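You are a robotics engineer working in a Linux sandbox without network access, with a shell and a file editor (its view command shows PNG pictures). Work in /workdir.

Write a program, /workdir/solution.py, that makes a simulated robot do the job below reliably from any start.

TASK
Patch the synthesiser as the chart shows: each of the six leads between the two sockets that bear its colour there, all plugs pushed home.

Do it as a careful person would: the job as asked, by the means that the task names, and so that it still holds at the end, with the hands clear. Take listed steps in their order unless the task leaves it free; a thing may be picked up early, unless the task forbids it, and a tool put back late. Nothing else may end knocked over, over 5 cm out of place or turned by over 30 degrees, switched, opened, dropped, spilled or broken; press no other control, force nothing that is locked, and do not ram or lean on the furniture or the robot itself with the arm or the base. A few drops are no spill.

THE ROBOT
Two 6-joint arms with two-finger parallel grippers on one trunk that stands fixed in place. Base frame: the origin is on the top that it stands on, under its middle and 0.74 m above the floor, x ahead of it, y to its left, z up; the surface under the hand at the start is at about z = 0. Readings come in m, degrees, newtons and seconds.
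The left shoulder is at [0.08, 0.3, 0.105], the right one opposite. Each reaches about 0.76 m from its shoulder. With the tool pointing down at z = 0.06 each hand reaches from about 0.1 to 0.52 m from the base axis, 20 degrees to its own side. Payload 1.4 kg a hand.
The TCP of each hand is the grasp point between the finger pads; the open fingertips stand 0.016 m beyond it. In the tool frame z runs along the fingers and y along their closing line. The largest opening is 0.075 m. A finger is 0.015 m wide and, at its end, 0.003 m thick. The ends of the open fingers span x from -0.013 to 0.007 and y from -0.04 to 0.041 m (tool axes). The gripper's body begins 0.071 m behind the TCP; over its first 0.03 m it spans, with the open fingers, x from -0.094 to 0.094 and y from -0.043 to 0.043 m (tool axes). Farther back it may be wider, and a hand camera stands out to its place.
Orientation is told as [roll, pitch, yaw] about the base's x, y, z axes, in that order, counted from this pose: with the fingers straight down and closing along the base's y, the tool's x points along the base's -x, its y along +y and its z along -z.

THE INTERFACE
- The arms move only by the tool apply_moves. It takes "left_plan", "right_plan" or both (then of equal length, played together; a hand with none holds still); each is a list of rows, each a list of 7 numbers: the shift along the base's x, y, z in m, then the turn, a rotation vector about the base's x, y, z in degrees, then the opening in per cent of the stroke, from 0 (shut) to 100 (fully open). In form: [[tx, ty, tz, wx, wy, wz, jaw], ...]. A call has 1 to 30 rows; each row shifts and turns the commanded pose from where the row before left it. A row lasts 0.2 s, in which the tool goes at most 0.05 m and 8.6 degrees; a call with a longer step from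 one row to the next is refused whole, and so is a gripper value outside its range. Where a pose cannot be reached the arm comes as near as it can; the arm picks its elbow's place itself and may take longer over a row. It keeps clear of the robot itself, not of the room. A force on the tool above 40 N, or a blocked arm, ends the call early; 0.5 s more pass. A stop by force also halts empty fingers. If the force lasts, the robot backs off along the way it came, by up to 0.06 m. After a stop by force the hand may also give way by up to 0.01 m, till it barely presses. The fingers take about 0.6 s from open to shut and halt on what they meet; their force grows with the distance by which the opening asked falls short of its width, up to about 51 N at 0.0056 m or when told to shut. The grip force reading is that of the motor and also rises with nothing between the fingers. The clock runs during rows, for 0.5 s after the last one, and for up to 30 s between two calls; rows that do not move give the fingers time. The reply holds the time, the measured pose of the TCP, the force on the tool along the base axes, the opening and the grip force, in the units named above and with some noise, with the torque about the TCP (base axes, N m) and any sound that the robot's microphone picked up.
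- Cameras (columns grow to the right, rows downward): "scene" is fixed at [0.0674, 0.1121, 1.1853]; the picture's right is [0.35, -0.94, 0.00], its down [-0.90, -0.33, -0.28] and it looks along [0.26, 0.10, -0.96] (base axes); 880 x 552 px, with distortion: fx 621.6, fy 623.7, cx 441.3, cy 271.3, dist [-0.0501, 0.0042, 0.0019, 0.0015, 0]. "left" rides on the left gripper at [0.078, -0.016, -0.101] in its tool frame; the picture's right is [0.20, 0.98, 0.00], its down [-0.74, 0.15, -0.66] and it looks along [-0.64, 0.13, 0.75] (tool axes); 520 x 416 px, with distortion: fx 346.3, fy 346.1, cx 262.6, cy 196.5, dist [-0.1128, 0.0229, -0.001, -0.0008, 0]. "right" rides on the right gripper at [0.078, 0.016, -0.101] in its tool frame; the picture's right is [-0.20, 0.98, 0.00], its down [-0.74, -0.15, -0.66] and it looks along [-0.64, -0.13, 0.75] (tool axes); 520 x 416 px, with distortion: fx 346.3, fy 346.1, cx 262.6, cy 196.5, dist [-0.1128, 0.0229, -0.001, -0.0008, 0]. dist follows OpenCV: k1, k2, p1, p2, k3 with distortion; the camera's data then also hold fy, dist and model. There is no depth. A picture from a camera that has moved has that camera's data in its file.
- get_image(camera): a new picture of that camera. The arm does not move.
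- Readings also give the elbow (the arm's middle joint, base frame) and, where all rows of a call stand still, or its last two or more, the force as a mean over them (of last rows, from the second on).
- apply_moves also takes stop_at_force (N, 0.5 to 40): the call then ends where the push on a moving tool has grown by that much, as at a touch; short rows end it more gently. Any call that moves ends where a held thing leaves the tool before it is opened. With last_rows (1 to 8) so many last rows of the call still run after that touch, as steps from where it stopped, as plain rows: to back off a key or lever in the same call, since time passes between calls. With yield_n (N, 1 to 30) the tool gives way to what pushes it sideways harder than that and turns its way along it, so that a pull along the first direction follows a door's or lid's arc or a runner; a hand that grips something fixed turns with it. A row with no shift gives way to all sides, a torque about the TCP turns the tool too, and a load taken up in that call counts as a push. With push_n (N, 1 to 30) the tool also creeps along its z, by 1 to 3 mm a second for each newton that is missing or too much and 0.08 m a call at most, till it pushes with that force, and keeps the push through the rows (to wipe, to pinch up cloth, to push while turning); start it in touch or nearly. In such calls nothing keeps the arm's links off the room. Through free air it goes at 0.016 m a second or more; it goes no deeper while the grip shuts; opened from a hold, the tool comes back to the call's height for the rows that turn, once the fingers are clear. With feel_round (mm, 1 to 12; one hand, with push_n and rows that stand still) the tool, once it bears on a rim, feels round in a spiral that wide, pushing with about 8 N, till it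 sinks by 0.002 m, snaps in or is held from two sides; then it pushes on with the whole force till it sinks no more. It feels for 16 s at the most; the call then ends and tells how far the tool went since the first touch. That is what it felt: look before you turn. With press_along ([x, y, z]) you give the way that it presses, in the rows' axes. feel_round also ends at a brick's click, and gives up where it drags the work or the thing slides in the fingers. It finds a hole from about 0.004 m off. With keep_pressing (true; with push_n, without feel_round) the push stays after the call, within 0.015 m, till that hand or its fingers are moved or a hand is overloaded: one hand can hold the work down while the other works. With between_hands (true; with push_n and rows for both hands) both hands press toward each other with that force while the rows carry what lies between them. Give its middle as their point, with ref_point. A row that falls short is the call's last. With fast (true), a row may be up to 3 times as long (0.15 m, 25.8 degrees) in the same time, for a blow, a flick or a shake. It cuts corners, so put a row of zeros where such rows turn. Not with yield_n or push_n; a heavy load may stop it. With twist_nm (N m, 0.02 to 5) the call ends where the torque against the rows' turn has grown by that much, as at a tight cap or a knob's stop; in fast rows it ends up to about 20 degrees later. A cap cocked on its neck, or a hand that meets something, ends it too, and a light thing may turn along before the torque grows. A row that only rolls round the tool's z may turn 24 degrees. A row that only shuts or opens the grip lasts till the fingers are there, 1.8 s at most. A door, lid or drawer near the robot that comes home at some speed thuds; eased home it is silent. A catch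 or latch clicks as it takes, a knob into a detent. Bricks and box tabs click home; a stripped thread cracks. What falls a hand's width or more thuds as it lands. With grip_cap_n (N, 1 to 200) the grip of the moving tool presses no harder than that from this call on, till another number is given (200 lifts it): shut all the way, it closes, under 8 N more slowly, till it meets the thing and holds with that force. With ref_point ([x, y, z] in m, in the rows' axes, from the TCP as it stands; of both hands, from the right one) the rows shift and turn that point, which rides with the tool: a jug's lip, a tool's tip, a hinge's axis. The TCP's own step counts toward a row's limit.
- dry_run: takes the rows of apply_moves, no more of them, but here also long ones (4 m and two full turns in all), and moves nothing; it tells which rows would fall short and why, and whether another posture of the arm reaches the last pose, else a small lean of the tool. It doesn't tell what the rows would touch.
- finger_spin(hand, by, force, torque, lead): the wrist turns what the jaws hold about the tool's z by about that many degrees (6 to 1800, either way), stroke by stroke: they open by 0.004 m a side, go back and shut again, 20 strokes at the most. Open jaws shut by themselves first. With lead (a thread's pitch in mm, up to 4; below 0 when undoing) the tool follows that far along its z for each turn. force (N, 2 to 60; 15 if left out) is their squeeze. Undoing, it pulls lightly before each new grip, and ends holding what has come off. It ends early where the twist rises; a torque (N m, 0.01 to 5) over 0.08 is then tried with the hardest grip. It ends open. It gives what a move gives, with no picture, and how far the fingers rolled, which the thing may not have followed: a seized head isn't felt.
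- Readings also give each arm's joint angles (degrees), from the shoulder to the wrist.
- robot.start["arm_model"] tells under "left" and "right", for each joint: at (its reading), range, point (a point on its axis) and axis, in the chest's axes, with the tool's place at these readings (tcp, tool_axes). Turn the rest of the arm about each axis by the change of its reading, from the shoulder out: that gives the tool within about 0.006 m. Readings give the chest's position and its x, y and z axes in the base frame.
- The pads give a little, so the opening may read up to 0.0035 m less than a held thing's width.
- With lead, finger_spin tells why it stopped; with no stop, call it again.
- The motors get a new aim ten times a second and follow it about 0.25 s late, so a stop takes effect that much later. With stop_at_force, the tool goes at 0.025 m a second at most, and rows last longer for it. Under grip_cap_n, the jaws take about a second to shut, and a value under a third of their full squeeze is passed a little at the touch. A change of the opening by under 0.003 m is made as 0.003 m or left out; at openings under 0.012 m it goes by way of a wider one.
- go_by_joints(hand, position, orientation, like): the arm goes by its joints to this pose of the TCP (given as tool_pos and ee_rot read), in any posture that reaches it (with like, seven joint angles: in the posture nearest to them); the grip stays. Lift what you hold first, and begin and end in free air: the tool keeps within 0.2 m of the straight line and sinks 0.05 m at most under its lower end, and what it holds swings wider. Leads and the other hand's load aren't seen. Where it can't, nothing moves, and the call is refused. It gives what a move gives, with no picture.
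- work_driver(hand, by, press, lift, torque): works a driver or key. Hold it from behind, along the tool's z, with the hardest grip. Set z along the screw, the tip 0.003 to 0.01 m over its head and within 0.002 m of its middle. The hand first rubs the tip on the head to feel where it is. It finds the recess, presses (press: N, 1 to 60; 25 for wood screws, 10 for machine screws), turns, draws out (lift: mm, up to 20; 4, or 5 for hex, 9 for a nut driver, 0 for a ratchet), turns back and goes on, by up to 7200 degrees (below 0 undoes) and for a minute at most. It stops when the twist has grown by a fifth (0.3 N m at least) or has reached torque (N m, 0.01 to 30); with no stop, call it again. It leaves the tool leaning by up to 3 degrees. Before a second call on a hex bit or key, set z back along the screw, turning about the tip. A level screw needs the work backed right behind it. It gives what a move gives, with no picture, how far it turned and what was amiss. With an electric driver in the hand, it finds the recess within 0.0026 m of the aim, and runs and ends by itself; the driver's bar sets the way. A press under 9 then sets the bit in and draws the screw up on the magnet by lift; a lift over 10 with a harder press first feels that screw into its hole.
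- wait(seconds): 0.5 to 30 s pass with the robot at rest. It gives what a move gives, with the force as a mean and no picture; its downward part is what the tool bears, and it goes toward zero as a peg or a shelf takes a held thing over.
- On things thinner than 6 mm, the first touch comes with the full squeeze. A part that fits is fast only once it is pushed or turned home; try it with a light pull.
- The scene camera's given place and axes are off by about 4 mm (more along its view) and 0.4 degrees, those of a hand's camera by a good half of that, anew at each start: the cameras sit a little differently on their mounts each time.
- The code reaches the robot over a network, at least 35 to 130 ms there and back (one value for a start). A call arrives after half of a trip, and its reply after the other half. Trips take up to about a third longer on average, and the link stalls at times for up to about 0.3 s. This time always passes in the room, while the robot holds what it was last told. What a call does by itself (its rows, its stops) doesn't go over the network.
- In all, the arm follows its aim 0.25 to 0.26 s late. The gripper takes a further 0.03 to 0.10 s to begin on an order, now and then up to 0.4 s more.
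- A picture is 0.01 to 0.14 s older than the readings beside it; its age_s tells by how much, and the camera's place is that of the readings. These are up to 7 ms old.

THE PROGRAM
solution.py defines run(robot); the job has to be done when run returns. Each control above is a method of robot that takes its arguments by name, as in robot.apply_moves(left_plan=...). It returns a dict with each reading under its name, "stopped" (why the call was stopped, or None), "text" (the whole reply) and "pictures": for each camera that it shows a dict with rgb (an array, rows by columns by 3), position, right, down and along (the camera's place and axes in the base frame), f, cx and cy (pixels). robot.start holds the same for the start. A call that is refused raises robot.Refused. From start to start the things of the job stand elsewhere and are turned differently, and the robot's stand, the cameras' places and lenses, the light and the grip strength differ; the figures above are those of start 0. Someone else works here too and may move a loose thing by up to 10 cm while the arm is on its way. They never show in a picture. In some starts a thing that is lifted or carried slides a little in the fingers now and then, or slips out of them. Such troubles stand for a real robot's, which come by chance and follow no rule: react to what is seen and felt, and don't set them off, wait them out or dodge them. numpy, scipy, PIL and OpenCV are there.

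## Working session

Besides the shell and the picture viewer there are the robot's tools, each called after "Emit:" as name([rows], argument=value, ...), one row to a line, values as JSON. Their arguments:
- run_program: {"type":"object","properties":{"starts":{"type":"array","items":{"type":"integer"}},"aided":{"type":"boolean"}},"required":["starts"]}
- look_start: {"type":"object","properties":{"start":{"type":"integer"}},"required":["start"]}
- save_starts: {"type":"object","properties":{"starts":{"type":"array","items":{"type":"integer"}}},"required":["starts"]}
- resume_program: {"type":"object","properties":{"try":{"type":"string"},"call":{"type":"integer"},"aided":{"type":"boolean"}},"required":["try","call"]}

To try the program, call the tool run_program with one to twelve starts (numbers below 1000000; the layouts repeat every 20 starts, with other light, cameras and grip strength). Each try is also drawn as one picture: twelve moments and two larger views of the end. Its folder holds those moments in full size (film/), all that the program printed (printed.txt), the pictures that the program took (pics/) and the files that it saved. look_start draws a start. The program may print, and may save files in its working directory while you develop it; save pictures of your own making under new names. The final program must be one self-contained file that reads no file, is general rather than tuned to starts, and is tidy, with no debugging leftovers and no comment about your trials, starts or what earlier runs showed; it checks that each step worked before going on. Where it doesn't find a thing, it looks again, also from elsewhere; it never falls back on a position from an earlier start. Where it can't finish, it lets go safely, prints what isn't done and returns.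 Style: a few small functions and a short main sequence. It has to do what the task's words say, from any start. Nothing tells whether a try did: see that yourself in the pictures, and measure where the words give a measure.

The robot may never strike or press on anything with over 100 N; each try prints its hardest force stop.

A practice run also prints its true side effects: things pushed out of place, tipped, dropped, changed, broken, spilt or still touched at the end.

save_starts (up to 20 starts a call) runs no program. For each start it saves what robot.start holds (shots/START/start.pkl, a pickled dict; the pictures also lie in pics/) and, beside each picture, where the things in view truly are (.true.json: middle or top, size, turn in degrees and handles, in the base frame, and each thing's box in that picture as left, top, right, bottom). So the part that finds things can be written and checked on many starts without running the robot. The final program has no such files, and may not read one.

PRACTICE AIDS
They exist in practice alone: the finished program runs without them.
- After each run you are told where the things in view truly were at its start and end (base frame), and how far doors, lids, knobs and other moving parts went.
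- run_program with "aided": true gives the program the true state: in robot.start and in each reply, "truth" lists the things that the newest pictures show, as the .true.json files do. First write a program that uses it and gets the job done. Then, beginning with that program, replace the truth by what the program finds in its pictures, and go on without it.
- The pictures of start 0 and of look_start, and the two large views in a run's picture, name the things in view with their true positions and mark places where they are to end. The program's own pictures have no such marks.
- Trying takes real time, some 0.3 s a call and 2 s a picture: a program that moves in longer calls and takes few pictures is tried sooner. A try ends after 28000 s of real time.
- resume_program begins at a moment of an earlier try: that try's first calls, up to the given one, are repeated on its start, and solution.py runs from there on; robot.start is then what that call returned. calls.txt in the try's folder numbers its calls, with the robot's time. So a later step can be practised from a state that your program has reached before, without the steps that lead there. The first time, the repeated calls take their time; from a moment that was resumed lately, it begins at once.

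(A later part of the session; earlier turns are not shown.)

```bash
cd /workdir && cat p2_see.py
```

```text
# The synthesiser, in its own axes: from the middle of the socket grid, x away from the robot.
COLUMNS, ROWS, COLUMN_PITCH, ROW_PITCH = 6, 3, 0.046, 0.036
SOCKETS = list(itertools.product(range(COLUMNS), range(ROWS)))
PANEL_Z, BOARD_Z, LOOPS_Z = 0.061, 0.009, 0.21           # plugged leads stand in loops up to that height
CASE = np.array([[-0.066, -0.15], [0.105, 0.15]])
BOARD = np.array([[-0.16, -0.375], [0.14, 0.375]])
KNOB_X, KNOB_TOP = 0.083, 0.014
MAP_CORNER, MAP_SIZE, MAP_PIXEL = np.array([-0.064, -0.136, 0]), (264, 544), 0.0005
# The chart behind it shows the panel a little enlarged.
CHART_FOOT, CHART_UP, CHART_MIDDLE, CHART_SCALE = np.array([0.19, 0, -PANEL_Z]), heading(0, -60), 0.148, 1.25
WOOD_HUE = 50
# A plug, from the middle of its body: rings of (place along it, half of a flat, corner radius).
PIN_TIP, BODY_HALF, PLUG_HALF, PAIR_HALF = 0.026, 0.012, 0.006, 0.0075
PLUG_PARTS = [[(end * place, 0.0035, radius) for end in (1, -1)
               for place, radius in ((0.012, 0.0005), (0.0112, 0.0018), (0.0098, 0.0025))],
              [(-0.012, 0, 0.0042), (-0.024, 0, 0.0026)],
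              [(-0.024, 0, 0.0018), (-0.030, 0, 0.0018)]]


def blur(image, sigma):
    return cv2.GaussianBlur(image, (0, 0), sigma)


def ramp(x):
    return np.clip(0.5 + 0.5 * x, 0, 1)


def peaks(score, least, spacing):
    """Rows and columns of the local maxima."""
    return np.argwhere((score > least) & (score == cv2.dilate(score, np.ones((spacing, spacing)))))


def refined(score, row, column):
    """The place (column, row) of a maximum to a fraction of a pixel."""
    lines = score[row, column - 1:column + 2], score[row - 1:row + 2, column]
    return [at + (a - c) / (2 * (a - 2 * b + c) - 1e-9) for at, (a, b, c) in zip((column, row), lines)]


def crisp(rgb):
    """The picture with its grain smoothed and its blurred edges made steps again."""
    smooth, window = blur(rgb, 0.8), np.ones((5, 5))
    low, high = cv2.erode(smooth, window), cv2.dilate(smooth, window)
    share = ((smooth - low).sum(2) / ((high - low).sum(2) + 1e-3))[..., None]
    edge = (high - low).min(2, keepdims=True) > 20
    return np.where(edge, np.where(share < 0.5, low, high), smooth)


def tint(rgb):
    """Hue and saturation of white-balanced colours as complex numbers; shade leaves them alike."""
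    r, g, b = np.moveaxis(rgb, -1, 0)
    return (r - g + 1j * (r + g - 2 * b) / 3 ** 0.5) / (r + g + b + 3)


def hue_gap(a, b):
    return np.abs(np.angle(a * np.conj(b), deg=True))


class View:
    """An undistorted picture of a hand camera and where it was taken from."""

    def __init__(self, arm, camera):
        self.arm = arm
        self.K = np.array([[camera["f"], 0, camera["cx"]], [0, camera["fy"], camera["cy"]], [0, 0, 1]])
        self.size = camera["rgb"].shape[1::-1]
        maps = cv2.initUndistortRectifyMap(self.K, np.array(camera["dist"]), None, self.K, self.size, cv2.CV_32FC1)
        self.rgb = cv2.remap(camera["rgb"], *maps, cv2.INTER_CUBIC).astype(np.float32)
        R = camera_axes(camera) @ arm.mount[1].T
        self.read = camera["position"] - R @ arm.mount[0], R
        self.place, self.axes = arm.camera_pose(*arm.true_pose(self.read))
        self.open = np.ones(self.size[::-1], np.float32)          # 1 where no gripper hides the room
        self.open[int(0.77 * self.size[1]):] = 0
        self.hide_fingers(*self.tool(), arm.width)
        self.masks, self.tints = {}, None

    def tool(self):
        offset, axes = self.arm.camera_pose(np.zeros(3), np.eye(3))
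        R = self.axes @ axes.T
        return self.place - R @ offset, R

    def pixels(self, points):
        seen = (points - self.place) @ self.axes @ self.K.T
        return seen[..., :2] / np.maximum(seen[..., 2:], 1e-3)

    def at_height(self, pixel, z):
        ray = self.axes @ np.linalg.solve(self.K, np.r_[pixel, 1])
        return self.place + ray * (z - self.place[2]) / min(ray[2], -1e-3)

    def scale(self, point):
        """Pixels per metre at this point."""
        return self.K[0, 0] / max((point - self.place) @ self.axes[:, 2], 1e-3)

    def hide_fingers(self, p, R, width):
        for finger in finger_points(width):
            for station in range(len(finger) - 1):
                corners = self.pixels(p + finger[station:station + 2].reshape(-1, 3) @ R.T)
                outline = cv2.convexHull(np.clip(corners, -5000, 5000).astype(np.int32))
                cv2.fillConvexPoly(self.open, outline, 0)
                cv2.polylines(self.open, [outline], True, 0, 6)

    def shows(self, points):
        pixels = np.clip(self.pixels(points), 0, np.subtract(self.size, 1)).astype(int)
        inside = ((pixels > 8) & (pixels < np.subtract(self.size, 8))).all(-1)
        return inside & (self.open[pixels[..., 1], pixels[..., 0]] > 0)

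    def flat(self, image, corner, across, down, size):
        """`image` as it lies on a plane; `across` and `down` are the steps of one pixel there."""
        H = self.K @ self.axes.T @ np.column_stack([across, down, corner - self.place])
        return cv2.warpPerspective(image, H, size, flags=cv2.INTER_LINEAR | cv2.WARP_INVERSE_MAP)

    def colour(self, colour):
        """How surely each pixel has this lead's colour, from 0 to 1."""
        if self.tints is None:
            self.tints = tint(crisp(self.rgb) / self.arm.white.astype(np.float32))
        if colour not in self.masks:
            tints, light = self.tints, self.rgb.max(2)
            woody = hue_gap(colour, np.exp(1j * np.radians(WOOD_HUE))) < 40
            least, hues = (0.7, 12) if woody else (0.5, 24)
            least *= np.interp(light, (165, 245), (1, 0.7))          # bright colours come out paler
            mask = ramp((abs(tints) / abs(colour) - least) / 0.15) * ramp((hues - hue_gap(tints, colour)) / 3)
            self.masks[colour] = blur((mask * (light > 5)).astype(np.float32), 0.6)
        return self.masks[colour]


def socket_place(column, row):
    return np.array([((ROWS - 1) / 2 - row) * ROW_PITCH, ((COLUMNS - 1) / 2 - column) * COLUMN_PITCH, 0])


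def socket_marks(view, around):
    """Points at panel height where the picture shows a dark hole in a ring."""
    radius = np.hypot(*np.mgrid[-15:16, -15:16]) * MAP_PIXEL
    pattern = -0.9 / (1 + np.exp((radius - 0.0026) / 0.0003)) - 0.45 * np.exp(-((radius - 0.0055) / 0.0006) ** 2)
    corner, size = around - [0.17, 0.3, 0], (680, 1200)
    grey = view.flat(view.rgb.mean(2), corner, X * MAP_PIXEL, Y * MAP_PIXEL, size)
    score = cv2.matchTemplate(grey, pattern.astype(np.float32), cv2.TM_CCOEFF_NORMED)
    marks = [corner + np.r_[np.add(refined(score, row, column), 15), 0] * MAP_PIXEL
             for row, column in peaks(score[1:-1, 1:-1], 0.6, 15) + 1
             if grey[row:row + 31, column:column + 31].std() > 4]
    return np.array([mark for mark in marks if view.shows(mark)]).reshape(-1, 3)


def lattice(marks):
    """The largest set of marks that are neighbours as sockets are: {mark's index: (column, row)}."""
    best, pitch = {}, np.array([ROW_PITCH, COLUMN_PITCH])
    for seed in range(len(marks)):
        cells, queue = {seed: (0, 0)}, [seed]
        for i in queue:
            for across, down in ((1, 0), (-1, 0), (0, 1), (0, -1)):
                misses = np.linalg.norm((marks - marks[i])[:, :2] / pitch + [down, across], axis=1)
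                j, cell = misses.argmin(), (cells[i][0] + across, cells[i][1] + down)
                if misses[j] < 0.3 and j not in cells and cell not in cells.values():
                    cells[j] = cell
                    queue.append(j)
        best = max(best, cells, key=len)
    return best


def sight_grid(view, origin, whole):
    """The camera's pose in the synthesiser's axes from the socket grid, or None."""
    marks = socket_marks(view, origin)
    found = lattice(marks)
    if len(found) < 8:
        return None
    cells = np.array(list(found.values()))
    cells -= cells.min(0)
    spare = np.array([COLUMNS, ROWS]) - 1 - cells.max(0)
    if spare.min() < 0 or spare[1] > 1 or whole and spare.any():
        return None
    points, pixels = np.array([socket_place(*cell) for cell in cells]), view.pixels(marks[list(found)])
    guess = cv2.Rodrigues(view.axes.T)[0], (view.axes.T @ (origin - view.place)).reshape(3, 1)
    _, spin, offset = cv2.solvePnP(points, pixels, view.K, None, *guess, True)
    if np.std(cv2.projectPoints(points, spin, offset, view.K, None)[0][:, 0] - pixels) > 0.25:
        return None
    axes = cv2.Rodrigues(spin)[0].T
    place = -axes @ offset.ravel()

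    def doubt(shift):
        """Sockets that would be in sight but were not found, and the way from the arm's own belief."""
        unfound = np.array([socket_place(*cell) - shift for cell in SOCKETS]) - place
        return (view.shows(unfound @ axes @ view.axes.T + view.place).sum()
                + (distance(origin + place + shift, view.place) / 0.02) ** 2)

    shifts = [socket_place(*cell) - socket_place(0, 0) for cell in np.ndindex(*spare + 1)]
    return place + min(shifts, key=doubt), axes


class Synth:
    """Where the synthesiser stands, how its panel looks and which plugs are in it."""

    def __init__(self, origin):
        self.origin, self.axes = origin, np.eye(3)
        self.sightings = []              # (view, the camera's pose in the synthesiser's axes)
        self.colours = []
        self.plugged = {}                # socket: colour

    def point(self, local):
        return self.origin + local @ self.axes.T

    def local(self, points):
        return (points - self.origin) @ self.axes

    def socket(self, socket):
        return self.point(socket_place(*socket))

    def outside(self, points, box):
        """How far points lie outside a rectangle on the table; below zero inside it."""
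        xy = self.local(points)[..., :2]
        return np.maximum(box[0] - xy, xy - box[1]).max(-1)

    def ground(self, points):
        """The height of what lies under these points."""
        return np.where(self.outside(points, CASE) < 0, PANEL_Z, BOARD_Z * (self.outside(points, BOARD) < 0))

    def intrusion(self, points):
        """How far these points of a moving hand would have to rise to be well off the ground and the loops."""
        heights = [self.ground(points) + 0.08]
        for socket in self.plugged:
            aside = np.linalg.norm((points - self.socket(socket))[..., :2], axis=-1)
            heights.append(np.interp(aside, (0.1, 0.17), (LOOPS_Z, 0.08)))
        return np.maximum(0, np.max(heights, axis=0) - points[..., 2])

    def calibrate(self, arms):
        """Fit the synthesiser's pose and the arms' errors to all sightings of the grid."""
        usual = np.tile([1, 0.7, 0.7, 3, 1.5, 4, 0.2, 0.2, 0.2, 0.0015, 0.0015, 0.002, 0.03, 0.03, 0.01], len(arms))
        usual, ahead = np.r_[1, 1, 0.3, 1, 30, usual], 0.135 * Z

        def adopt(x):
            x = x * usual
            self.origin, self.axes = np.r_[x[:2], PANEL_Z], turn(x[2:5])
            for arm, errors in zip(arms, x[5:].reshape(len(arms), -1)):
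                arm.errors = errors

        def misfit(x):
            adopt(x)
            misses = [x] + [(arm.true_pose(arm.first)[0] - arm.first[0]) / 0.005 for arm in arms]
            for view, (place, axes) in self.sightings:
                p, R = view.arm.camera_pose(*view.arm.true_pose(view.read))
                misses += [(self.point(place + axes @ ahead) - p - R @ ahead) / 0.0007,
                           turn_vector(self.axes @ axes @ R.T) / 0.2]
            return np.concatenate(misses)

        start = np.concatenate([self.origin[:2], turn_vector(self.axes)] + [arm.errors for arm in arms])
        adopt(least_squares(misfit, start / usual, loss="soft_l1", f_scale=3, max_nfev=8).x)
        for view, (place, axes) in self.sightings:
            view.place, view.axes = self.point(place), self.axes @ axes

    def on_panel(self, view, image, margin=0):
        corner = self.point(MAP_CORNER - (X + Y) * margin * MAP_PIXEL)
        return view.flat(image, corner, *self.axes.T[:2] * MAP_PIXEL, np.add(MAP_SIZE, 2 * margin))

    def print_on_panel(self, view, margin=0):
        """The panel's lettering from above, free of light and shade, and where it is in sight."""
        grey = self.on_panel(view, view.rgb.mean(2), margin)
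        paper = blur(cv2.dilate(grey, np.ones((15, 15))), 5)
        bare = view.open * (sum(view.colour(colour) for colour in self.colours) < 0.3)
        return grey / (paper + 1), cv2.erode(self.on_panel(view, bare, margin), np.ones((3, 3))) > 0.99

    def learn_panel(self, arms):
        """Make a map of the empty panel and take each camera's white from it."""
        prints = [self.print_on_panel(view) for view, _ in self.sightings]
        weights = [seen * view.scale(self.origin) ** 4 for (_, seen), (view, _) in zip(prints, self.sightings)]
        total = sum(weights) + 1
        self.map = ((sum(w * image for w, (image, _) in zip(weights, prints)) + 1) / total).astype(np.float32)
        for arm in arms:
            white = np.median(np.concatenate([self.on_panel(view, view.rgb)[seen] for (_, seen), (view, _)
                                              in zip(prints, self.sightings) if view.arm is arm]), axis=0)
            arm.white = white / white.mean()

    def locate(self, view):
        """Put the view's pose right by the lettering between the cables; False if too little shows."""
        image, seen = self.print_on_panel(view)
        half, reach, points, matches = 14, 12, [], []
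        for row, column in itertools.product(*(range(half, n - half, half) for n in image.shape)):
            patch = np.s_[row - half:row + half + 1, column - half:column + half + 1]
            top, left = max(row - half - reach, 0), max(column - half - reach, 0)
            if not seen[patch].all() or image[patch].std() < 0.07:
                continue
            region = self.map[top:row + half + reach + 1, left:column + half + reach + 1]
            score = cv2.matchTemplate(region, image[patch], cv2.TM_CCOEFF_NORMED)
            i, j = np.unravel_index(score.argmax(), score.shape)
            if score[i, j] > 0.75 and 0 < i < score.shape[0] - 1 and 0 < j < score.shape[1] - 1:
                points.append([*np.add(refined(score, i, j), [left + half, top + half]), 0])
                matches.append([column, row, 0])
        if len(points) < 8:
            return False
        points, matches = (self.point(MAP_CORNER + np.array(a) * MAP_PIXEL) for a in (points, matches))
        pixels, place, axes = view.pixels(matches), view.place, view.axes

        def misfit(x):
            view.place, view.axes = place + x[:3] * 0.002, turn(x[3:] * 0.4) @ axes
            return np.r_[x, (view.pixels(points) - pixels).ravel() / 0.5]

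        rough = least_squares(misfit, np.zeros(6), loss="soft_l1").x
        misses = misfit(least_squares(misfit, rough, loss="cauchy").x)[6:].reshape(-1, 2)
        if (np.linalg.norm(misses, axis=1) < 2).sum() >= max(8, len(points) / 2):
            return True
        view.place, view.axes = place, axes
        return False

    def seek(self, view):
        """Find the panel anew, as after a push to the synthesiser; False if it does not show."""
        origin, axes, margin, fits = self.origin, self.axes, 240, []
        for swing in np.arange(-30, 31, 1.5):
            self.axes = turn(Z * swing) @ axes
            image, seen = self.print_on_panel(view, margin)
            scores = cv2.matchTemplate(blur(np.where(seen, image, 1), 2), blur(self.map, 2), cv2.TM_CCOEFF_NORMED)
            _, score, _, at = cv2.minMaxLoc(scores)
            fits.append((score, self.point(np.r_[np.subtract(at, margin), 0] * MAP_PIXEL), self.axes))
        _, self.origin, self.axes = max(fits, key=lambda fit: fit[0])
        if self.locate(view):
            return True
        self.origin, self.axes = origin, axes
        return False


def chart_tints(view, synth):
    """{socket: its tint on the chart}, for the sockets that this view shows clearly."""
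    pixel, size = 0.001, (560, 320)
    across, down = -synth.axes[:, 1] * pixel, -synth.axes @ CHART_UP * pixel
    corner = synth.point(CHART_FOOT + CHART_UP * CHART_MIDDLE) - across * size[0] / 2 - down * size[1] / 2
    image = blur(view.flat(view.rgb, corner, across, down, size), 1.5) / view.arm.white
    seen = cv2.erode(view.flat(view.open, corner, across, down, size), np.ones((7, 7))) > 0.99
    tints, grey = tint(image), image.mean(2)
    strong = blur(np.minimum(abs(tints), 0.3) * seen, 2)
    dark = seen * (0.7 - blur(grey, 3) / (cv2.morphologyEx(grey, cv2.MORPH_CLOSE, np.ones((31, 31))) + 1))
    grid = np.array([socket_place(*socket) for socket in SOCKETS])
    knobs = grid[::ROWS] * Y + KNOB_X * X
    layouts = np.array(list(itertools.product(np.arange(0.9, 1.11, 0.02), np.arange(-0.06, 0.07, 0.02),
                                              range(-100, 101, 2), range(-30, 31, 2))))

    def spots(points, layouts):
        """Rows and columns of the panel's points on a chart so scaled, turned and shifted."""
        scale, skew, right, lower = layouts.T[..., None]
        at = -(points[:, 1] + 1j * points[:, 0]) * CHART_SCALE / pixel * (scale + 1j * skew) + right + 1j * lower
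        return (at.imag + size[1] / 2).astype(int), (at.real + size[0] / 2).astype(int)

    best = layouts[(strong[spots(grid, layouts)].sum(1) + dark[spots(knobs, layouts)].sum(1)).argmax()]
    at, discs = spots(grid, best), dark[spots(knobs, best)]
    if discs.min() < -0.1 or (discs > 0).sum() < 4 or discs[0] <= 0 >= discs[-1] or (strong[at] > 0.15).sum() < 7:
        return {}
    return {socket: complex(value) for socket, value, clear in zip(SOCKETS, tints[at], seen[at]) if clear}


def pair_up(tints):
    """{colour: its two sockets}, or None unless the tints tell six leads."""
    marked, leads = {socket: value for socket, value in tints.items() if abs(value) > 0.15}, {}
    for value in marked.values():
        alike = [other for other in marked if hue_gap(marked[other], value) < 9]
        if len(alike) != 2:
            return None
        leads[(marked[alike[0]] + marked[alike[1]]) / 2] = alike
    return leads if len(leads) == 6 else None


def ring(place, half, radius):
    angles = np.radians(np.arange(15, 360, 30))
    circle = np.column_stack([np.cos(angles), np.sin(angles)])
    return np.column_stack([np.sign(circle) * half + circle * radius, np.full(len(angles), place)])


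PLUG_SHAPE = [np.concatenate([ring(*r) for r in part]) for part in PLUG_PARTS]


class Plug:
    """A plug's pose: the middle of its body, and axes with z toward the pin and y across a flat."""

    def __init__(self, middle, axis, flat=None):
        flat = np.cross(Z, axis) if flat is None else flat
        self.middle, self.axes = np.asarray(middle, float), frame(axis, np.cross(flat, axis))
        self.axis = self.axes[:, 2]
        self.tip = self.middle + PIN_TIP * self.axis

    def moved(self, shift, swing=0.0, dip=0.0):
        dip -= np.degrees(np.arcsin(self.axis[2]))
        return type(self)(self.middle + shift, heading(bearing(self.axis) + swing, dip))

    def carried(self, p, R):
        """This plug, given in tool axes, with the tool at this pose."""
        return Plug(p + R @ self.middle, R @ self.axis, R @ self.axes[:, 1])

    def shifted(self, by):
        return Plug(self.middle + by, self.axis, self.axes[:, 1])

    def angle(self):
        """The angle from the fingers to this plug, given in tool axes; above 0 toward the camera."""
        return np.degrees(np.arctan2(self.axis[0], self.axis[2]))

    def parts(self):
        return [self.middle + part @ self.axes.T for part in PLUG_SHAPE]

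    def depth(self, view, pixels):
        """How many pixels deep these pixels lie inside the plug's outline."""
        depths = []
        for part in self.parts():
            hull = cv2.convexHull(view.pixels(part).astype(np.float32))[:, 0]
            edges = np.roll(hull, -1, axis=0) - hull
            inward = edges[:, ::-1] * [-1, 1] / (np.linalg.norm(edges, axis=1, keepdims=True) + 1e-9)
            depths.append((inward @ pixels.T - (inward * hull).sum(1, keepdims=True)).min(0))
        return np.max(depths, axis=0)


class Pair(Plug):
    """Two plugs that lie side by side, too close for a finger to pass between them."""

    def parts(self):
        return [part + self.axes[:, 1] * aside for part in super().parts() for aside in (-PAIR_HALF, PAIR_HALF)]


class Patch:
    """The pixels of one view round a plug, to hold its outline against. Where fingers are, they weigh `hidden`."""

    def __init__(self, view, colour, colours, middle, size=0.036, hidden=0.0):
        self.view, self.scale = view, view.scale(middle)
        centre, radius = view.pixels(middle), size * self.scale
        stride = 1 + int(radius / 60)
        low = np.clip(centre - radius, 0, view.size).astype(int)
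        high = np.clip(centre + radius, 0, view.size).astype(int)
        rows, columns = np.mgrid[low[1]:high[1]:stride, low[0]:high[0]:stride].reshape(2, -1)
        mine = view.colour(colour)[rows, columns]
        others = cv2.dilate(sum(view.colour(other) for other in colours if other != colour), np.ones((3, 3)))
        weights = np.where(mine > 0.5, 1, (np.maximum(view.open, hidden) * (others < 0.5))[rows, columns])
        use = weights > 0
        self.pixels, self.mine, self.weights = np.column_stack([columns, rows])[use].astype(float), mine[use], weights[use]
        self.full_area = 0.28 * (radius / stride) ** 2

    def misfit(self, plug, softness=1.5):
        return (ramp(plug.depth(self.view, self.pixels) / softness) - self.mine) * self.weights / self.full_area ** 0.5

    def cost(self, plug, softness=1.5):
        return np.square(self.misfit(plug, softness)).sum()

    def match(self, plug):
        """1 where the colour fills the outline and ends there, 0 or less where it doesn't."""
        depth = plug.depth(self.view, self.pixels)
        inside, border = (depth > 0.5) & (self.weights == 1), (depth < -1) & (depth > -1 - 0.003 * self.scale)
        if inside.sum() < 0.15 * self.full_area or not border.any():
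            return 0.0
        return self.mine[inside].mean() - self.mine[border].mean()


def fit_plug(patches, plug_at, count, beliefs=lambda plug: []):
    """The plug, out of those that `plug_at` gives for `count` numbers near 0, that fits best."""
    def misfit(x, softness):
        plug = plug_at(x)
        return np.concatenate([x * 0.005, beliefs(plug)] + [patch.misfit(plug, softness) for patch in patches])

    x = np.zeros(count)
    for softness in (4, 1.5):
        x = least_squares(lambda y: misfit(y - 10, softness), x + 10, diff_step=0.01, max_nfev=10, ftol=1e-4).x - 10
    return plug_at(x)


def fit_loose_plug(views, colour, synth, guess):
    """A lying plug's pose from one or more views, and how well the worst of them bears it out."""
    patches = [Patch(view, colour, synth.colours, guess.middle) for view in views]

    def rests(plug):
        above = min(plug.tip[2] - 0.002, *np.concatenate(plug.parts())[:, 2]) - synth.ground(plug.middle)
        return [above * (3 if len(views) > 1 else 50),
                plug.axis[2] * (1 if plug.axis[2] > 0 else 0.02 if len(views) > 1 else 0.2)]

    starts = [type(guess)(guess.middle, heading(bearing(guess.axis), dip)) for dip in (3, 30)[:len(views)]]
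    fits = [fit_plug(patches, lambda x: start.moved(x[:3] * 0.002, 5 * x[3], 5 * x[4]), 5, rests) for start in starts]
    plug = min(fits, key=lambda fit: sum(patch.cost(fit) for patch in patches))
    return plug, min(patch.match(plug) for patch in patches)


def refit(view, colour, synth, guess, pivot, sure, stiffness):
    """A plug's pose put right by a close view.

    One view tells no distance, so the plug is shifted least along the line of sight and along `sure`.
    `stiffness` is how hard it is to turn about `pivot`, and how hard the other way."""
    patch = Patch(view, colour, synth.colours, guess.middle, 0.034, hidden=0.4)
    sight = unit(guess.middle - view.place)
    shifts = frame(sight + sure * np.sign(sure @ sight), view.axes[:, 0])[:, :2] * 0.002
    sideways = unit(np.cross(pivot, guess.axis))

    def varied(x):
        R = turn(5 * (pivot * x[2] + sideways * x[3]))
        return Plug(guess.middle + shifts @ x[:2], R @ guess.axis, R @ guess.axes[:, 1])

    def beliefs(plug):
        """It has not turned much, and fingers hide its back rather than its front."""
        turned = np.array([sideways, pivot]) @ (plug.axis - guess.axis)
        return np.r_[turned * stiffness, 6 * ((plug.middle - guess.middle) @ guess.axis + 0.03)]

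    def rough(x):
        plug = varied(x)
        return np.square(np.r_[patch.misfit(plug, 4), beliefs(plug), x * 0.02]).sum()

    start = min(map(np.array, itertools.product(range(-8, 9, 2), range(-8, 9, 2), range(-9, 10, 3), [0])), key=rough)
    plug = fit_plug([patch], lambda x: varied(start + x), 4, beliefs)
    return plug, patch.match(plug)


def thick_spots(view, colour, synth):
    """Points on the ground where this colour shows as broad as a plug or two, but for the sockets and the chart."""
    mask = (view.colour(colour) > 0.5).astype(np.uint8)
    thickness = blur(cv2.distanceTransform(mask, cv2.DIST_L2, cv2.DIST_MASK_PRECISE), 1.5)
    standing = [view.pixels(synth.socket(s) + Z * h) for s, c in synth.plugged.items() if c == colour
                for h in (0.005, 0.015, 0.025)]
    for row, column in sorted(peaks(thickness, 1.2, 7), key=lambda at: -thickness[tuple(at)])[:25]:
        pixel = np.array([column, row], float)
        for level in (PANEL_Z, BOARD_Z, 0):
            spot = view.at_height(pixel, level + PLUG_HALF)
            if synth.ground(spot) >= level:
                break
        size, behind = view.scale(spot) * PLUG_HALF, synth.local(spot) - CHART_FOOT
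        if (0.45 < thickness[row, column] / size < 2.6 and distance(spot, view.place) < 0.65
                and (behind[0] < 0 or abs(behind[1]) > 0.32) and all(distance(pixel, at) > 1.3 * size for at in standing)):
            yield spot


def loose_plugs(view, colour, synth):
    """The plugs of this colour, single or as a pair, that lie in full sight and are in no socket."""
    found, ways = [], [heading(angle) for angle in range(0, 360, 20)]
    for spot in thick_spots(view, colour, synth):
        if any(plug.depth(view, view.pixels(spot[None]))[0] > -2 for plug in found):
            continue
        patch = Patch(view, colour, synth.colours, spot)
        guesses = [Plug(spot, way) for way in ways]
        guesses += [Pair(spot + np.cross(Z, way) * aside, way) for way in ways for aside in (-PAIR_HALF, 0, PAIR_HALF)]
        guesses.sort(key=patch.cost)
        if patch.match(guesses[0]) < 0.3:
            continue
        turned = next(guess for guess in guesses if guess.axis @ guesses[0].axis < -0.7)
        plug, match = min((fit_loose_plug([view], colour, synth, guess) for guess in (guesses[0], turned)),
                          key=lambda fit: patch.cost(fit[0]))
        if (match > 0.6 and view.shows(plug.middle + np.outer((-0.015, 0, 0.015), plug.axis)).all()
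                and all(distance(plug.middle, other.middle) > 0.009 for other in found)):
            found.append(plug)
    return found


def in_fingers(grip, width=0.0):
    """The plug in tool axes when it is gripped so; a wide opening means that the pads are on its edges."""
    angle, place = grip
    axis = turn(Y * angle) @ Z
    return Plug(-axis * place, axis, turn(axis * 45 * (width > 0.013)) @ Y)


def held_plug(view, colour, synth, guess, on_panel=False):
    """The plug in the fingers, in tool axes, by its front edge; `guess` if that is hidden.

    The view tells the plug's distance only where its pin is known to stand `on_panel`."""
    p, R = view.tool()
    start = guess.carried(p, R)
    across = frame(start.middle - view.place, view.axes[:, 0])[:, :2]
    patch = Patch(view, colour, synth.colours, p - 0.014 * across[:, 1], 0.014, hidden=1)

    def plug_at(x):
        shift = across @ x * 0.002
        if on_panel:
            tip, eye = synth.local(start.tip + shift)[2], synth.local(view.place)[2]
            shift += (start.tip + shift - view.place) * tip / (eye - tip)
        return start.shifted(shift)

    first = min(np.outer(range(-5, 6), (0, 1)), key=lambda x: patch.cost(plug_at(x), 4))
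    plug = fit_plug([patch], lambda x: plug_at(first + x), 2)
    sharpness = min(patch.cost(plug.shifted(across[:, 1] * way)) for way in (-0.002, 0.002)) - patch.cost(plug)
    return guess.shifted((plug.middle - start.middle) @ R) if sharpness > 0.115 and patch.match(plug) > 0.4 else guess


def gap_under(view, synth, socket):
    """How far this socket's plug stands off the panel; infinite if the view does not show it there."""
    foot, up = synth.socket(socket), synth.axes[:, 2]
    patch = Patch(view, synth.plugged[socket], synth.colours, foot + up * BODY_HALF, 0.03)
    plugs = [(Plug(foot + up * (BODY_HALF + gap), -up, heading(roll)), gap)
             for gap in np.arange(-0.001, 0.012, 0.0005) for roll in (0, 30, 60)]
    plug, gap = min(plugs, key=lambda fit: patch.cost(fit[0]))
    return gap if patch.match(plug) > 0.5 else np.inf
```

```bash
cd /workdir && cat dev.py e40.py g.sh build.sh; python3 sum.py 052_start16 | cut -c1-330; ls runs/052_start16
```

```text
# ---- development hooks (never part of the final file)
import pickle as _pk, time as _tm, sys as _sys, traceback as _tb
np.set_printoptions(precision=4,suppress=True,linewidth=200)
FORCE={}; LOG=[]; EV=[]; JOB=[]; CALLS=[0]; T0=_tm.time(); SIMT=[0]
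def cname(c):
    h=np.angle(c,deg=True)%360
    return min({'red':28,'orange':54,'yellow':79,'green':170,'blue':245,'purple':305}.items(),key=lambda kv:abs(kv[1]-h))[0]
def ev(*a): EV.append(f"{SIMT[0]:.0f}/{_tm.time()-T0:.0f} c{CALLS[0]} v{len(LOG)-1} "+' '.join(str(x) for x in a))
class _Robot:
    def __init__(s,r): s.r=r; s.start=r.start; s.Refused=r.Refused
    def __getattr__(s,n):
        f=getattr(s.r,n)
        def g(**k):
            if _tm.time()-T0>MAXT[0]: raise Abort()
            CALLS[0]+=1; r=f(**k); SIMT[0]=r.get('time',SIMT[0]); s.last=r
            if n=='apply_moves':
                FORCE.update({a:r[a+'_ft_force'] for a in ('left','right')})
                x=[l for l in r['text'].split('\n') if not l.strip().startswith(('left_','right_','chest','time','stops so far')) and 'allow a turn' not in l and l.strip()]
                if x or r['stopped']: ev('  !',r['stopped'],str(x)[:200],*([r[a+k] for a in ('left','right') for k in ('_tool_pos','_ee_rot','_ft_force')] if r['stopped'] else []))
            return r
        return g
def _devlook(self):
    r=self.robot.get_image(camera=self.name); pic=r['pictures'][self.name]
    v=View(self,pic); v.truth=r.get('truth'); v.n=len(LOG)
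    f=_sys._getframe(1); tag=f.f_code.co_name+'<'+f.f_back.f_code.co_name
    s=JOB[0].synth
    LOG.append(dict(cam=self.name,pic={**pic,'rgb':cv2.imencode('.png',pic['rgb'])[1]},width=self.width,errors=self.errors.copy(),white=self.white.copy(),truth=v.truth,tag=tag,mount=self.mount,foot=self.foot,plugged=dict(s.plugged),call=CALLS[0],force=FORCE.get(self.name)))
    return v
Arm.look=_devlook
def _mm(v): return (np.asarray(v)*1000).round(1)
def _pl(p): return 'PAIR'*isinstance(p,Pair)+f"{_mm(p.middle).round()} h{bearing(p.axis):.0f} d{-np.degrees(np.arcsin(p.axis[2])):.0f}"
def _wrap(name,fmt,obj=None):
    f=getattr(obj,name) if obj else globals()[name]
    def g(*a,**k):
        r=f(*a,**k); t=fmt(r,*a,**k)
        if t: ev(name,t)
        return r
    if obj: setattr(obj,name,g)
    else: globals()[name]=g
def _held(r,view,colour,synth,guess,on_panel=False):
    LOG[view.n].update(colour=colour,guess=(guess.middle,guess.angle()),held=(r.middle,r.axes),on_panel=on_panel,pose=(view.place,view.axes),located=getattr(view,'located',None))
    P_,R_=view.tool(); p=r.carried(P_,R_); loc=synth.local(p.tip); so=min(SOCKETS,key=lambda s:distance(socket_place(*s),loc))
    tr=[t for t in view.truth or [] if t['name']==cname(colour)+' plug' and distance(t['centre'],p.middle)<0.03]
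    return (f"T{tr[0]['tilt']}/z{tr[0]['centre'][2]*1000:.0f} " if tr else '')+f"{cname(colour)} {_mm(r.middle)} tip{so}{_mm(loc-socket_place(*so))} sw{(bearing(-R_[:,0])-bearing(p.tip-view.arm.foot)+180)%360-180:.0f}{'' if view.located else ' NOLOC'}"+(' PANEL' if on_panel else '')+(' BLIND' if r is guess else '')
_wrap('held_plug',_held)
_wrap('locate',lambda r,s,v:setattr(v,'located',r),Synth)
_wrap('loose_plugs',lambda r,v,c,s:r and cname(c)+' '+'; '.join(map(_pl,r)))
_wrap('fit_loose_plug',lambda r,vs,c,s,g:len(vs)>1 and _pl(r[0])+f' m{r[1]:.2f}')
def _rh(r,v,colour,synth,guess,pivot,sure,*k):
    LOG[v.n].update(plug=(r[0].middle,r[0].axes),colour=colour,open=cv2.imencode('.png',(v.open*255).astype(np.uint8))[1],guess=(guess.middle,guess.axes),pivot=pivot,sure=sure,k=k)
    tr=[t for t in v.truth or [] if t['name']==cname(colour)+' plug']
    tr=min(tr,key=lambda t:distance(t['centre'],r[0].middle)) if tr else None
    e=f" err{_mm((r[0].middle+r[0].axis*0.001-tr['centre'])@r[0].axes).round()} T{tr['tilt']}/{tr['yaw']+90:.0f}" if tr else ''
    return f"{v.arm.name[0]}{'L' if pivot is Z else 'H'} d{_mm((r[0].middle-guess.middle)@guess.axes)} t{np.degrees(np.arccos(min(1,r[0].axis@guess.axis))):.0f} m{r[1]:.2f} {_pl(r[0])}"+e+f" q{inverse(v.arm.foot,*v.read).round().astype(int)}"
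_wrap('refit',_rh)
_wrap('grip',lambda r,a,o,*k:o==0 and f'{a.name} w{a.width}',Arm)
_wrap('pair_up',lambda r,*a:str(r and {cname(c):s for c,s in r.items()}))
_wrap('best_meetings',lambda r,arms,s,st,o,t:f"span{distance(r[0],o)*1000:.0f} "+' '.join(_pl(Plug(r[0],w[arms[0]][:,2])) for w in r[1]))
_wrap('best_ferry',lambda r,*a:f"{r[0]:.1f}"+(f" {r[1].name} a{r[2][0]} l{r[3]}" if r[1] else ''))
_wrap('lay',lambda r,s,c,a:f"{a.name} a{a.hold[0]} at {_mm(s.last_seen[c]).round()}",Patcher)
_wrap('spread',lambda r,s,p:_pl(p),Patcher)
_wrap('measure',lambda r,s,v,c,p:'ok '+_pl(r) if r else 'REJECT '+_pl(p),Patcher)
_wrap('take',lambda r,s,c,p,arm,a,l:f"{arm.name} a{a[0]} l{l} w{arm.width}",Patcher)
_wrap('plug_in',lambda r,s,c,so:f"===== {cname(c)} {so}",Patcher)
_wrap('seek',lambda r,s,v:f'{r} {_mm(s.origin)}',Synth)
def _gu(r,v,s,so):
    tr=[t for t in v.truth or [] if t['name']==cname(s.plugged[so])+' plug' and distance(t['centre'][:2],s.socket(so)[:2])<0.015]
    return f'{so} {r*1000:.1f}'+(f" T{tr[0]['centre'][2]*1000-72:.0f}" if tr else '')
_wrap('gap_under',_gu)
_wrap('let_go',lambda r,s,so:f'{r*1000:.1f}',Patcher)
_wrap('inspect',lambda r,s:f'redo {s.redo} n{len(s.synth.plugged)}',Patcher)
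_wrap('unplug',lambda r,s,so:f"{so}",Patcher)
_rock=Patcher.press
def _r(s,held,load,tilts,done=snapped):
    out=[]; a=s.left; z0=held.carried(*a.true_pose()).tip[2]-s.synth.origin[2]
    def d(t):
        r=bool(done and done(t)); out.append(f"{(held.carried(*a.true_pose()).tip[2]-s.synth.origin[2])*1000:.1f}/{FORCE['left'][2]:.0f}"); return r
    r=_rock(s,held,load,tilts,d); ev('rock',load,f'{z0*1000:.1f}:',' '.join(out),r); return r
Patcher.press=_r
STATE={}; MAXT=[5400]; MAXTROUBLE=[6]
def snap(**kw):
    j=JOB[0]
    STATE[CALLS[0]]=_pk.dumps(dict(arms=[{k:v for k,v in a.__dict__.items() if k not in('robot','room')} for a in j.arms],synth={k:v for k,v in j.synth.__dict__.items() if k not in('sightings','map')},job={k:v for k,v in j.__dict__.items() if k not in('left','right','arms','synth')},**kw))
def restore(robot,run,call):
    import glob
    D=_pk.load(open(sorted(glob.glob(f'/workdir/runs/{run}*'))[-1]+'/state.pkl','rb')); S=_pk.loads(D['state'][call])
    j=Patcher.__new__(Patcher); JOB.append(j); j.left,j.right=j.arms=Arm.__new__(Arm),Arm.__new__(Arm)
    for a,d in zip(j.arms,S['arms']): a.__dict__.update(d); a.robot=robot; a.errors=np.r_[a.errors,0,0,0][:15]
    j.synth=Synth(None); j.synth.__dict__.update(S['synth']); j.synth.map=D['map']; j.__dict__.update(S['job']); j.left.room=j.right.room=j.synth; CALLS[0]=call
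    return j,S
_ph=Patcher.push_home
def _h(s,c,so):
    snap(colour=c,socket=so); return _ph(s,c,so)
Patcher.push_home=_h
_fetch=Patcher.fetch
def _p(s,c):
    snap(colour=c); ev('----- start',cname(c)); return _fetch(s,c)
Patcher.fetch=_p
_chart=Patcher.chart
def _c(s): s.leads=_chart(s); return s.leads
Patcher.chart=_c
_init=Patcher.__init__
def _i(s,r): _init(s,r); JOB.append(s)
Patcher.__init__=_i
_print=print
def print(*a):
    ev('PRINT',*a); _print(f'[{SIMT[0]:.0f}s v{len(LOG)-1}]',*a); MAXTROUBLE[0]-=1
    if MAXTROUBLE[0]==0: raise Abort()
class Abort(BaseException): pass
_run=run
def run(robot):
    try: _run(_Robot(robot))
    except Abort: _print('ABORT')
    except Exception: _print(_tb.format_exc()[-500:])
    finally:
        j=JOB[0]; s=j.synth
        _pk.dump(dict(log=LOG,origin=s.origin,axes=s.axes,map=getattr(s,'map',None),colours=s.colours,errors={a.name:a.errors for a in j.arms},white={a.name:a.white for a in j.arms}),open('log.pkl','wb'))
        _pk.dump(dict(state=STATE,map=getattr(s,'map',None)),open('state.pkl','wb'))
        open('ev.txt','w').write('\n'.join(EV)+'\n')
        _print('plugged',len(s.plugged),'views',len(LOG),'calls',CALLS[0],'real',round(_tm.time()-T0))
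import sys,pickle,time
from off import *
exec(open('/workdir/p3_plan.py').read())
def mk(run):
    D=pickle.load(open(f'runs/{run}/log.pkl','rb')); s=mksynth(D); arms=[]
    for n in('left','right'):
        e=next(e for e in D['log'] if e['cam']==n); a=Arm.__new__(Arm); a.name=n; a.foot=e['foot']; a.mount=e['mount']; a.errors=D['errors'][n]; a.room=s; a.misses=[]; arms.append(a)
    return D,s,arms
if __name__=='__main__':
  for run in sys.argv[1:]:
    D,s,arms=mk(run); print(run,s.origin,arms[0].foot)
    tr=[t for t in D['log'][0]['truth'] or []]
    seen={}
    for e in D['log'][:22]:
        for t in e['truth'] or []:
            if t['name'].endswith(' plug'): seen[(t['name'],round(t['centre'][0],2),round(t['centre'][1],2))]=t
    plugs=[(k[0],Plug(t['centre'],heading(t['yaw']+90))) for k,t in sorted(seen.items())]
    for n,p in plugs:
        t0=time.time(); things=fixtures(s,[q for _,q in plugs if q is not p]); b=best_pick(arms,s,things,p)
        print(' ',n,p.middle,round(bearing(p.axis)),f'{b[0]:.1f}',b[1] and (b[1].name,b[2:]),f'{time.time()-t0:.1f}s')
    n,p=plugs[-1]; t0=time.time()
    pl=laying_places(arms[0],s,p.middle,False,[]); print('places',len(pl),time.time()-t0,[(round(c,1),q.middle.round(2).tolist(),round(bearing(q.axis))) for c,q in sorted(pl,key=lambda x:x[0])[:3]])
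    t0=time.time(); b=best_ferry(arms,s,fixtures(s),p,pl); print('ferry',b[0],b[1] and (b[1].name,b[2:]),time.time()-t0)
#!/bin/bash
awk -v a=$2 -v b=$3 '{c=substr($2,2)+0} c>=a&&c<=b' runs/$1/ev.txt | grep -v "loose_plugs\|fit_loose" | cut -d' ' -f2- | sed 's/  */ /g' | cut -c1-${4:-200}
#!/bin/bash
cd /workdir; cat p1_arm.py p2_see.py "$@" > solution.py; python3 -c "import solution"
## 052_start16
c31 red: v16[437 -294 6] h-173 d5 Ra114 M269.....-6.9 push3 s-0.4 g1.5 => (00) 190/335
c81 red: v28[372 383 18] h116 d10 La80 M203....-7.1 push4 s-0.3 g2.0 => (10) 306/552
c139 yellow: v41[253 416 17] h-180 d-4 La100 M240.....-1.3|(-1.8,-0.3)..-7.2 push1 s-2.4 g2.0 => (01) 433/776
c206 yellow: v58[368 353 19] h121 d8 La80 M196 lw115.....-7.4 push5 s-0.3 g2.5 push20! g2.0 => (30) 584/1057
c294 blue: v75[534 -370 6] h-163 d-6 Ra114 M422.....-4.4 push6 s-0.4 g1.0 => (40) 693/1279
c350 blue: v87[364 -216 21] h-122 d8 Ra114 M133 lw155....-5.0 push5 s0.2 g2.5 lw152 push20! g1.5 => (11) 820/1616
c425 green: v99[253 348 16] h176 d3 La90 M259.....-8.1 push3 s-0.5 g1.5 => (22) 938/1828
c485 green: v113[345 317 20] h115 d22 La80 M138.....-3.5 push5 s-0.5 g1.0 => (41) 1049/2047
c545 orange: v127[256 -149 19] h-178 d-1 La100l12 M211 
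    !! c582 v132 the socket is out of reach.
    <thud>c584 orange: v135[362 -278 18] h-64 d-8 v135lL(-6,3,8)t12m.75 v136lL(1,-0,-1)t2m.56 La-45 M306 v137rH(12,-1,-4)t21m.83 
    !! c626 v140 the socket is out of reach.
   c628 orange: v143[339 -292 8] h-165 d10 rw v145rL(-1,-8,2)t7m.91 v146rL(-0,2,-3)t12m.48 v147rL(-0,-1,0)t6m.51 <stopped in row 1 (right hand): the force on the to> 
    !! c653 v147 the right arm stopped short.
   c655 orange: F0.6 Ra-90 LAY right a-90 at [240 -72 15] La90 M212 rw03 v159lH(9,-0,-4)t2m.86 lw118 <stopped in row 18 (left hand): the force on the to> 
    !! c714 v160 the right arm stopped short.
    LAY left a16 at [238 90 32]c721 orange: v165[243 -199 20] h61 d1 La100l-12 M223 
    !! c766 v170 the socket is out of reach.
    <thud>c768 orange: v173[273 -222 17] h-70 d4 Ra114 M198 lw152 
    !! c795 v176 the socket is out of reach.
calls.txt
ev.txt
film
film.png
log.pkl
pics
printed.txt
solution.py
state.pkl
```

```bash
cd /workdir && ./g.sh 052_start16 545 720 330
```

```text
c545 v124 gap_under (4, 1) 1.0 T0
c545 v124 let_go 1.0
c545 v124 plug_in ===== green (4, 1)
c545 v124 ----- start orange
c549 v126 measure ok [ 254. -149. 19.] h-178 d-1
c552 v127 refit lL d[-0.4 0.1 -1. ] t1 m0.87 [ 256. -149. 19.] h-178 d-1 q[-56 15 28 7 -13 -67]
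c554 v128 refit lL d[ 0.3 -0.1 0.9] t2 m0.90 [ 255. -149. 19.] h-179 d0 q[-62 38 -19 56 1 -65]
c557 v128 grip left w0.0111
c558 v128 take left a100 l12 w0.0111
c558 v128 best_meetings span211 [ 300. -100. 220.] h164 d-3 [ 300. -100. 220.] h-74 d40
c562 v129 refit rH d[-3.1 0.3 1.9] t3 m0.87 [ 298. -102. 216.] h162 d-5 q[ 12 -14 8 71 39 38]
c564 v130 refit rH d[-0.5 0.3 0.1] t1 m0.83 [ 298. -102. 215.] h161 d-5 err[ 0. -2. -2.] T93/167 q[ 39 -38 29 48 -5 71]
c567 v130 grip right w0.0022
c573 v131 refit lH d[ 4.1 -0.7 -4.1] t1 m0.95 [301. -99. 223.] h-76 d38 err[ 2. -4. -2.] T52/169 q[-74 -13 37 -4 43 -62]
c575 v132 refit lH d[ 0.1 -0.8 -0.3] t1 m0.87 [302. -99. 224.] h-76 d39 err[ 2. -5. -2.] T52/169 q[-52 -6 17 21 -7 -59]
c578 v132 grip left w0.0111
c582 v132 PRINT Lead between sockets (5, 0) and (4, 2): the socket is out of reach.
c583 v132 ! None ['heard: thud']
c584 v132 ----- start orange
c590 v134 measure ok [ 354. -274. 11.] h-53 d-3
c595 v135 refit lL d[-6.5 3.4 7.9] t12 m0.75 [ 362. -278. 18.] h-64 d-8 err[-3. 4. 6.] T95/117 q[-75 56 -35 26 36 5]
c597 v136 refit lL d[ 0.7 -0.4 -0.9] t2 m0.56 [ 361. -278. 17.] h-64 d-5 err[-3. 4. 5.] T96/115 q[-64 53 -30 21 7 -7]
c600 v136 grip left w0.0107
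c601 v136 take left a-45 l0 w0.0107
c601 v136 best_meetings span306 [ 350. -100. 220.] h-57 d5 [ 350. -100. 220.] h-84 d42
c605 v137 refit rH d[11.6 -0.6 -4. ] t21 m0.83 [ 342. -100. 208.] h-69 d22 err[-152. -14. -219.] T72/176 q[ 41 -34 30 39 -3 -81]
c607 v138 refit rH d[1. 0.8 0.1] t3 m0.70 [ 342. -100. 207.] h-69 d19 q[ 8 -34 46 19 55 -76]
c610 v138 grip right w0.0022
c616 v139 refit lH d[ 3.8 -0.9 -5.5] t0 m0.93 [352. -99. 228.] h-84 d41 q[-59 -11 33 -5 20 -54]
c618 v140 refit lH d[ 0. -0.2 -0.1] t2 m0.88 [352. -99. 228.] h-84 d43 q[-42 6 -1 32 -20 -48]
c621 v140 grip left w0.0111
c626 v140 PRINT Lead between sockets (5, 0) and (4, 2): the socket is out of reach.
c628 v140 ----- start orange
c633 v142 measure ok [ 341. -291. 9.] h-160 d5
c636 v143 refit rL d[0.5 0.5 2.2] t7 m0.92 [ 339. -292. 8.] h-165 d10 err[-1. 0. 2.] T87/197 q[-10 22 8 73 18 -35]
c638 v144 refit rL d[-0.2 1.6 -1.1] t8 m0.67 [ 341. -294. 8.] h-166 d18 err[-1. 2. 0.] T87/197 q[-22 -2 42 41 36 -34]
c641 v144 grip right w0.0
c646 v145 refit rL d[-1.4 -7.6 1.5] t7 m0.91 [ 337. -287. 10.] h-174 d18 err[-3. 0. 1.] T87/193 q[-10 22 8 74 17 -35]
c648 v146 refit rL d[-0.4 1.5 -3.2] t12 m0.48 [ 340. -288. 11.] h-176 d30 err[-2. 2. -3.] T87/193 q[-21 -3 44 40 36 -33]
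c650 v147 refit rL d[-0.2 -1.1 0. ] t6 m0.51 [ 340. -287. 11.] h-180 d36 err[-2. 1. -3.] T87/193 q[-20 -3 44 39 36 -32]
c653 v147 ! stopped in row 1 (right hand): the force on the tool passed its limit at 40 N (the readings are from after the stop); the commanded pose is now the measured one ['stopped in row 1 (right hand): the force on the tool passed its limit at 40 N (the readings are from after the stop); the commanded pose is now the measure
c653 v147 PRINT Lead between sockets (5, 0) and (4, 2): the right arm stopped short.
c655 v147 ----- start orange
c660 v149 measure ok [ 433. -304. 3.] h23 d1
c660 v149 best_ferry 0.6 right a-90 l0
c663 v150 refit rL d[-0.4 0.6 2.1] t9 m0.86 [ 434. -302. 4.] h29 d-6 err[ 2. -1. -0.] T90/201 q[ 18 26 4 55 -31 -5]
c665 v151 refit rL d[ 0.2 -1. -1. ] t7 m0.81 [ 434. -304. 4.] h24 d-9 err[ 3. -1. -1.] T90/201 q[ 2 26 2 55 1 -27]
c668 v151 grip right w0.0111
c669 v151 take right a-90 l0 w0.0111
c673 v151 lay right a-90 at [240. -72. 15.]
c680 v153 measure ok [ 222. -105. 17.] h140 d8
c683 v154 refit lL d[-0.3 -0.5 -2.1] t11 m0.70 [ 224. -106. 17.] h145 d18 err[-0. 3. -6.] T90/-46 q[-53 29 -3 49 -29 -15]
c685 v155 refit lL d[-0.1 -0.9 0. ] t15 m0.83 [ 224. -106. 17.] h133 d10 err[-1. 1. -6.] T90/-46 q[-68 29 -5 50 8 -33]
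c687 v156 refit lL d[ 0.1 -0.5 0.7] t1 m0.86 [ 224. -105. 17.] h133 d9 err[-1. 0. -6.] T90/-46 q[-68 39 -22 65 6 -22]
c690 v156 grip left w0.0111
c691 v156 take left a90 l0 w0.0111
c691 v156 best_meetings span212 [250. -50. 220.] h164 d-3 [250. -50. 220.] h-73 d41
c695 v157 refit rH d[4.7 0.3 0.1] t14 m0.74 [251. -46. 221.] h153 d-12 err[178. -71. 141.] T63/180 q[ 30 -24 17 61 31 58]
c697 v158 refit rH d[0.2 2.6 0.6] t1 m0.90 [251. -44. 219.] h153 d-13 err[ 3. 0. -2.] T109/-15 q[ 66 -27 18 60 -25 104]
c700 v158 grip right w0.003
c706 v159 refit lH d[ 9. -0.5 -3.9] t2 m0.86 [247. -54. 225.] h-72 d39 err[ 4. -4. -1.] T49/-3 q[-56 -25 29 26 -4 -40]
c708 v160 refit lH d[0.1 1. 0.4] t1 m0.81 [247. -55. 225.] h-73 d40 q[-57 -20 25 29 2 -69]
c711 v160 grip left w0.0118
c714 v160 ! stopped in row 18 (left hand): the force on the tool passed its limit at 200 N (the readings are from after the stop); the commanded pose is now the measured one ['heard: thud, thud', 'stopped in row 18 (left hand): the force on the tool passed its limit at 200 N (the readings are from after the stop); the commanded 
c714 v160 PRINT Lead between sockets (5, 0) and (4, 2): the right arm stopped short.
```

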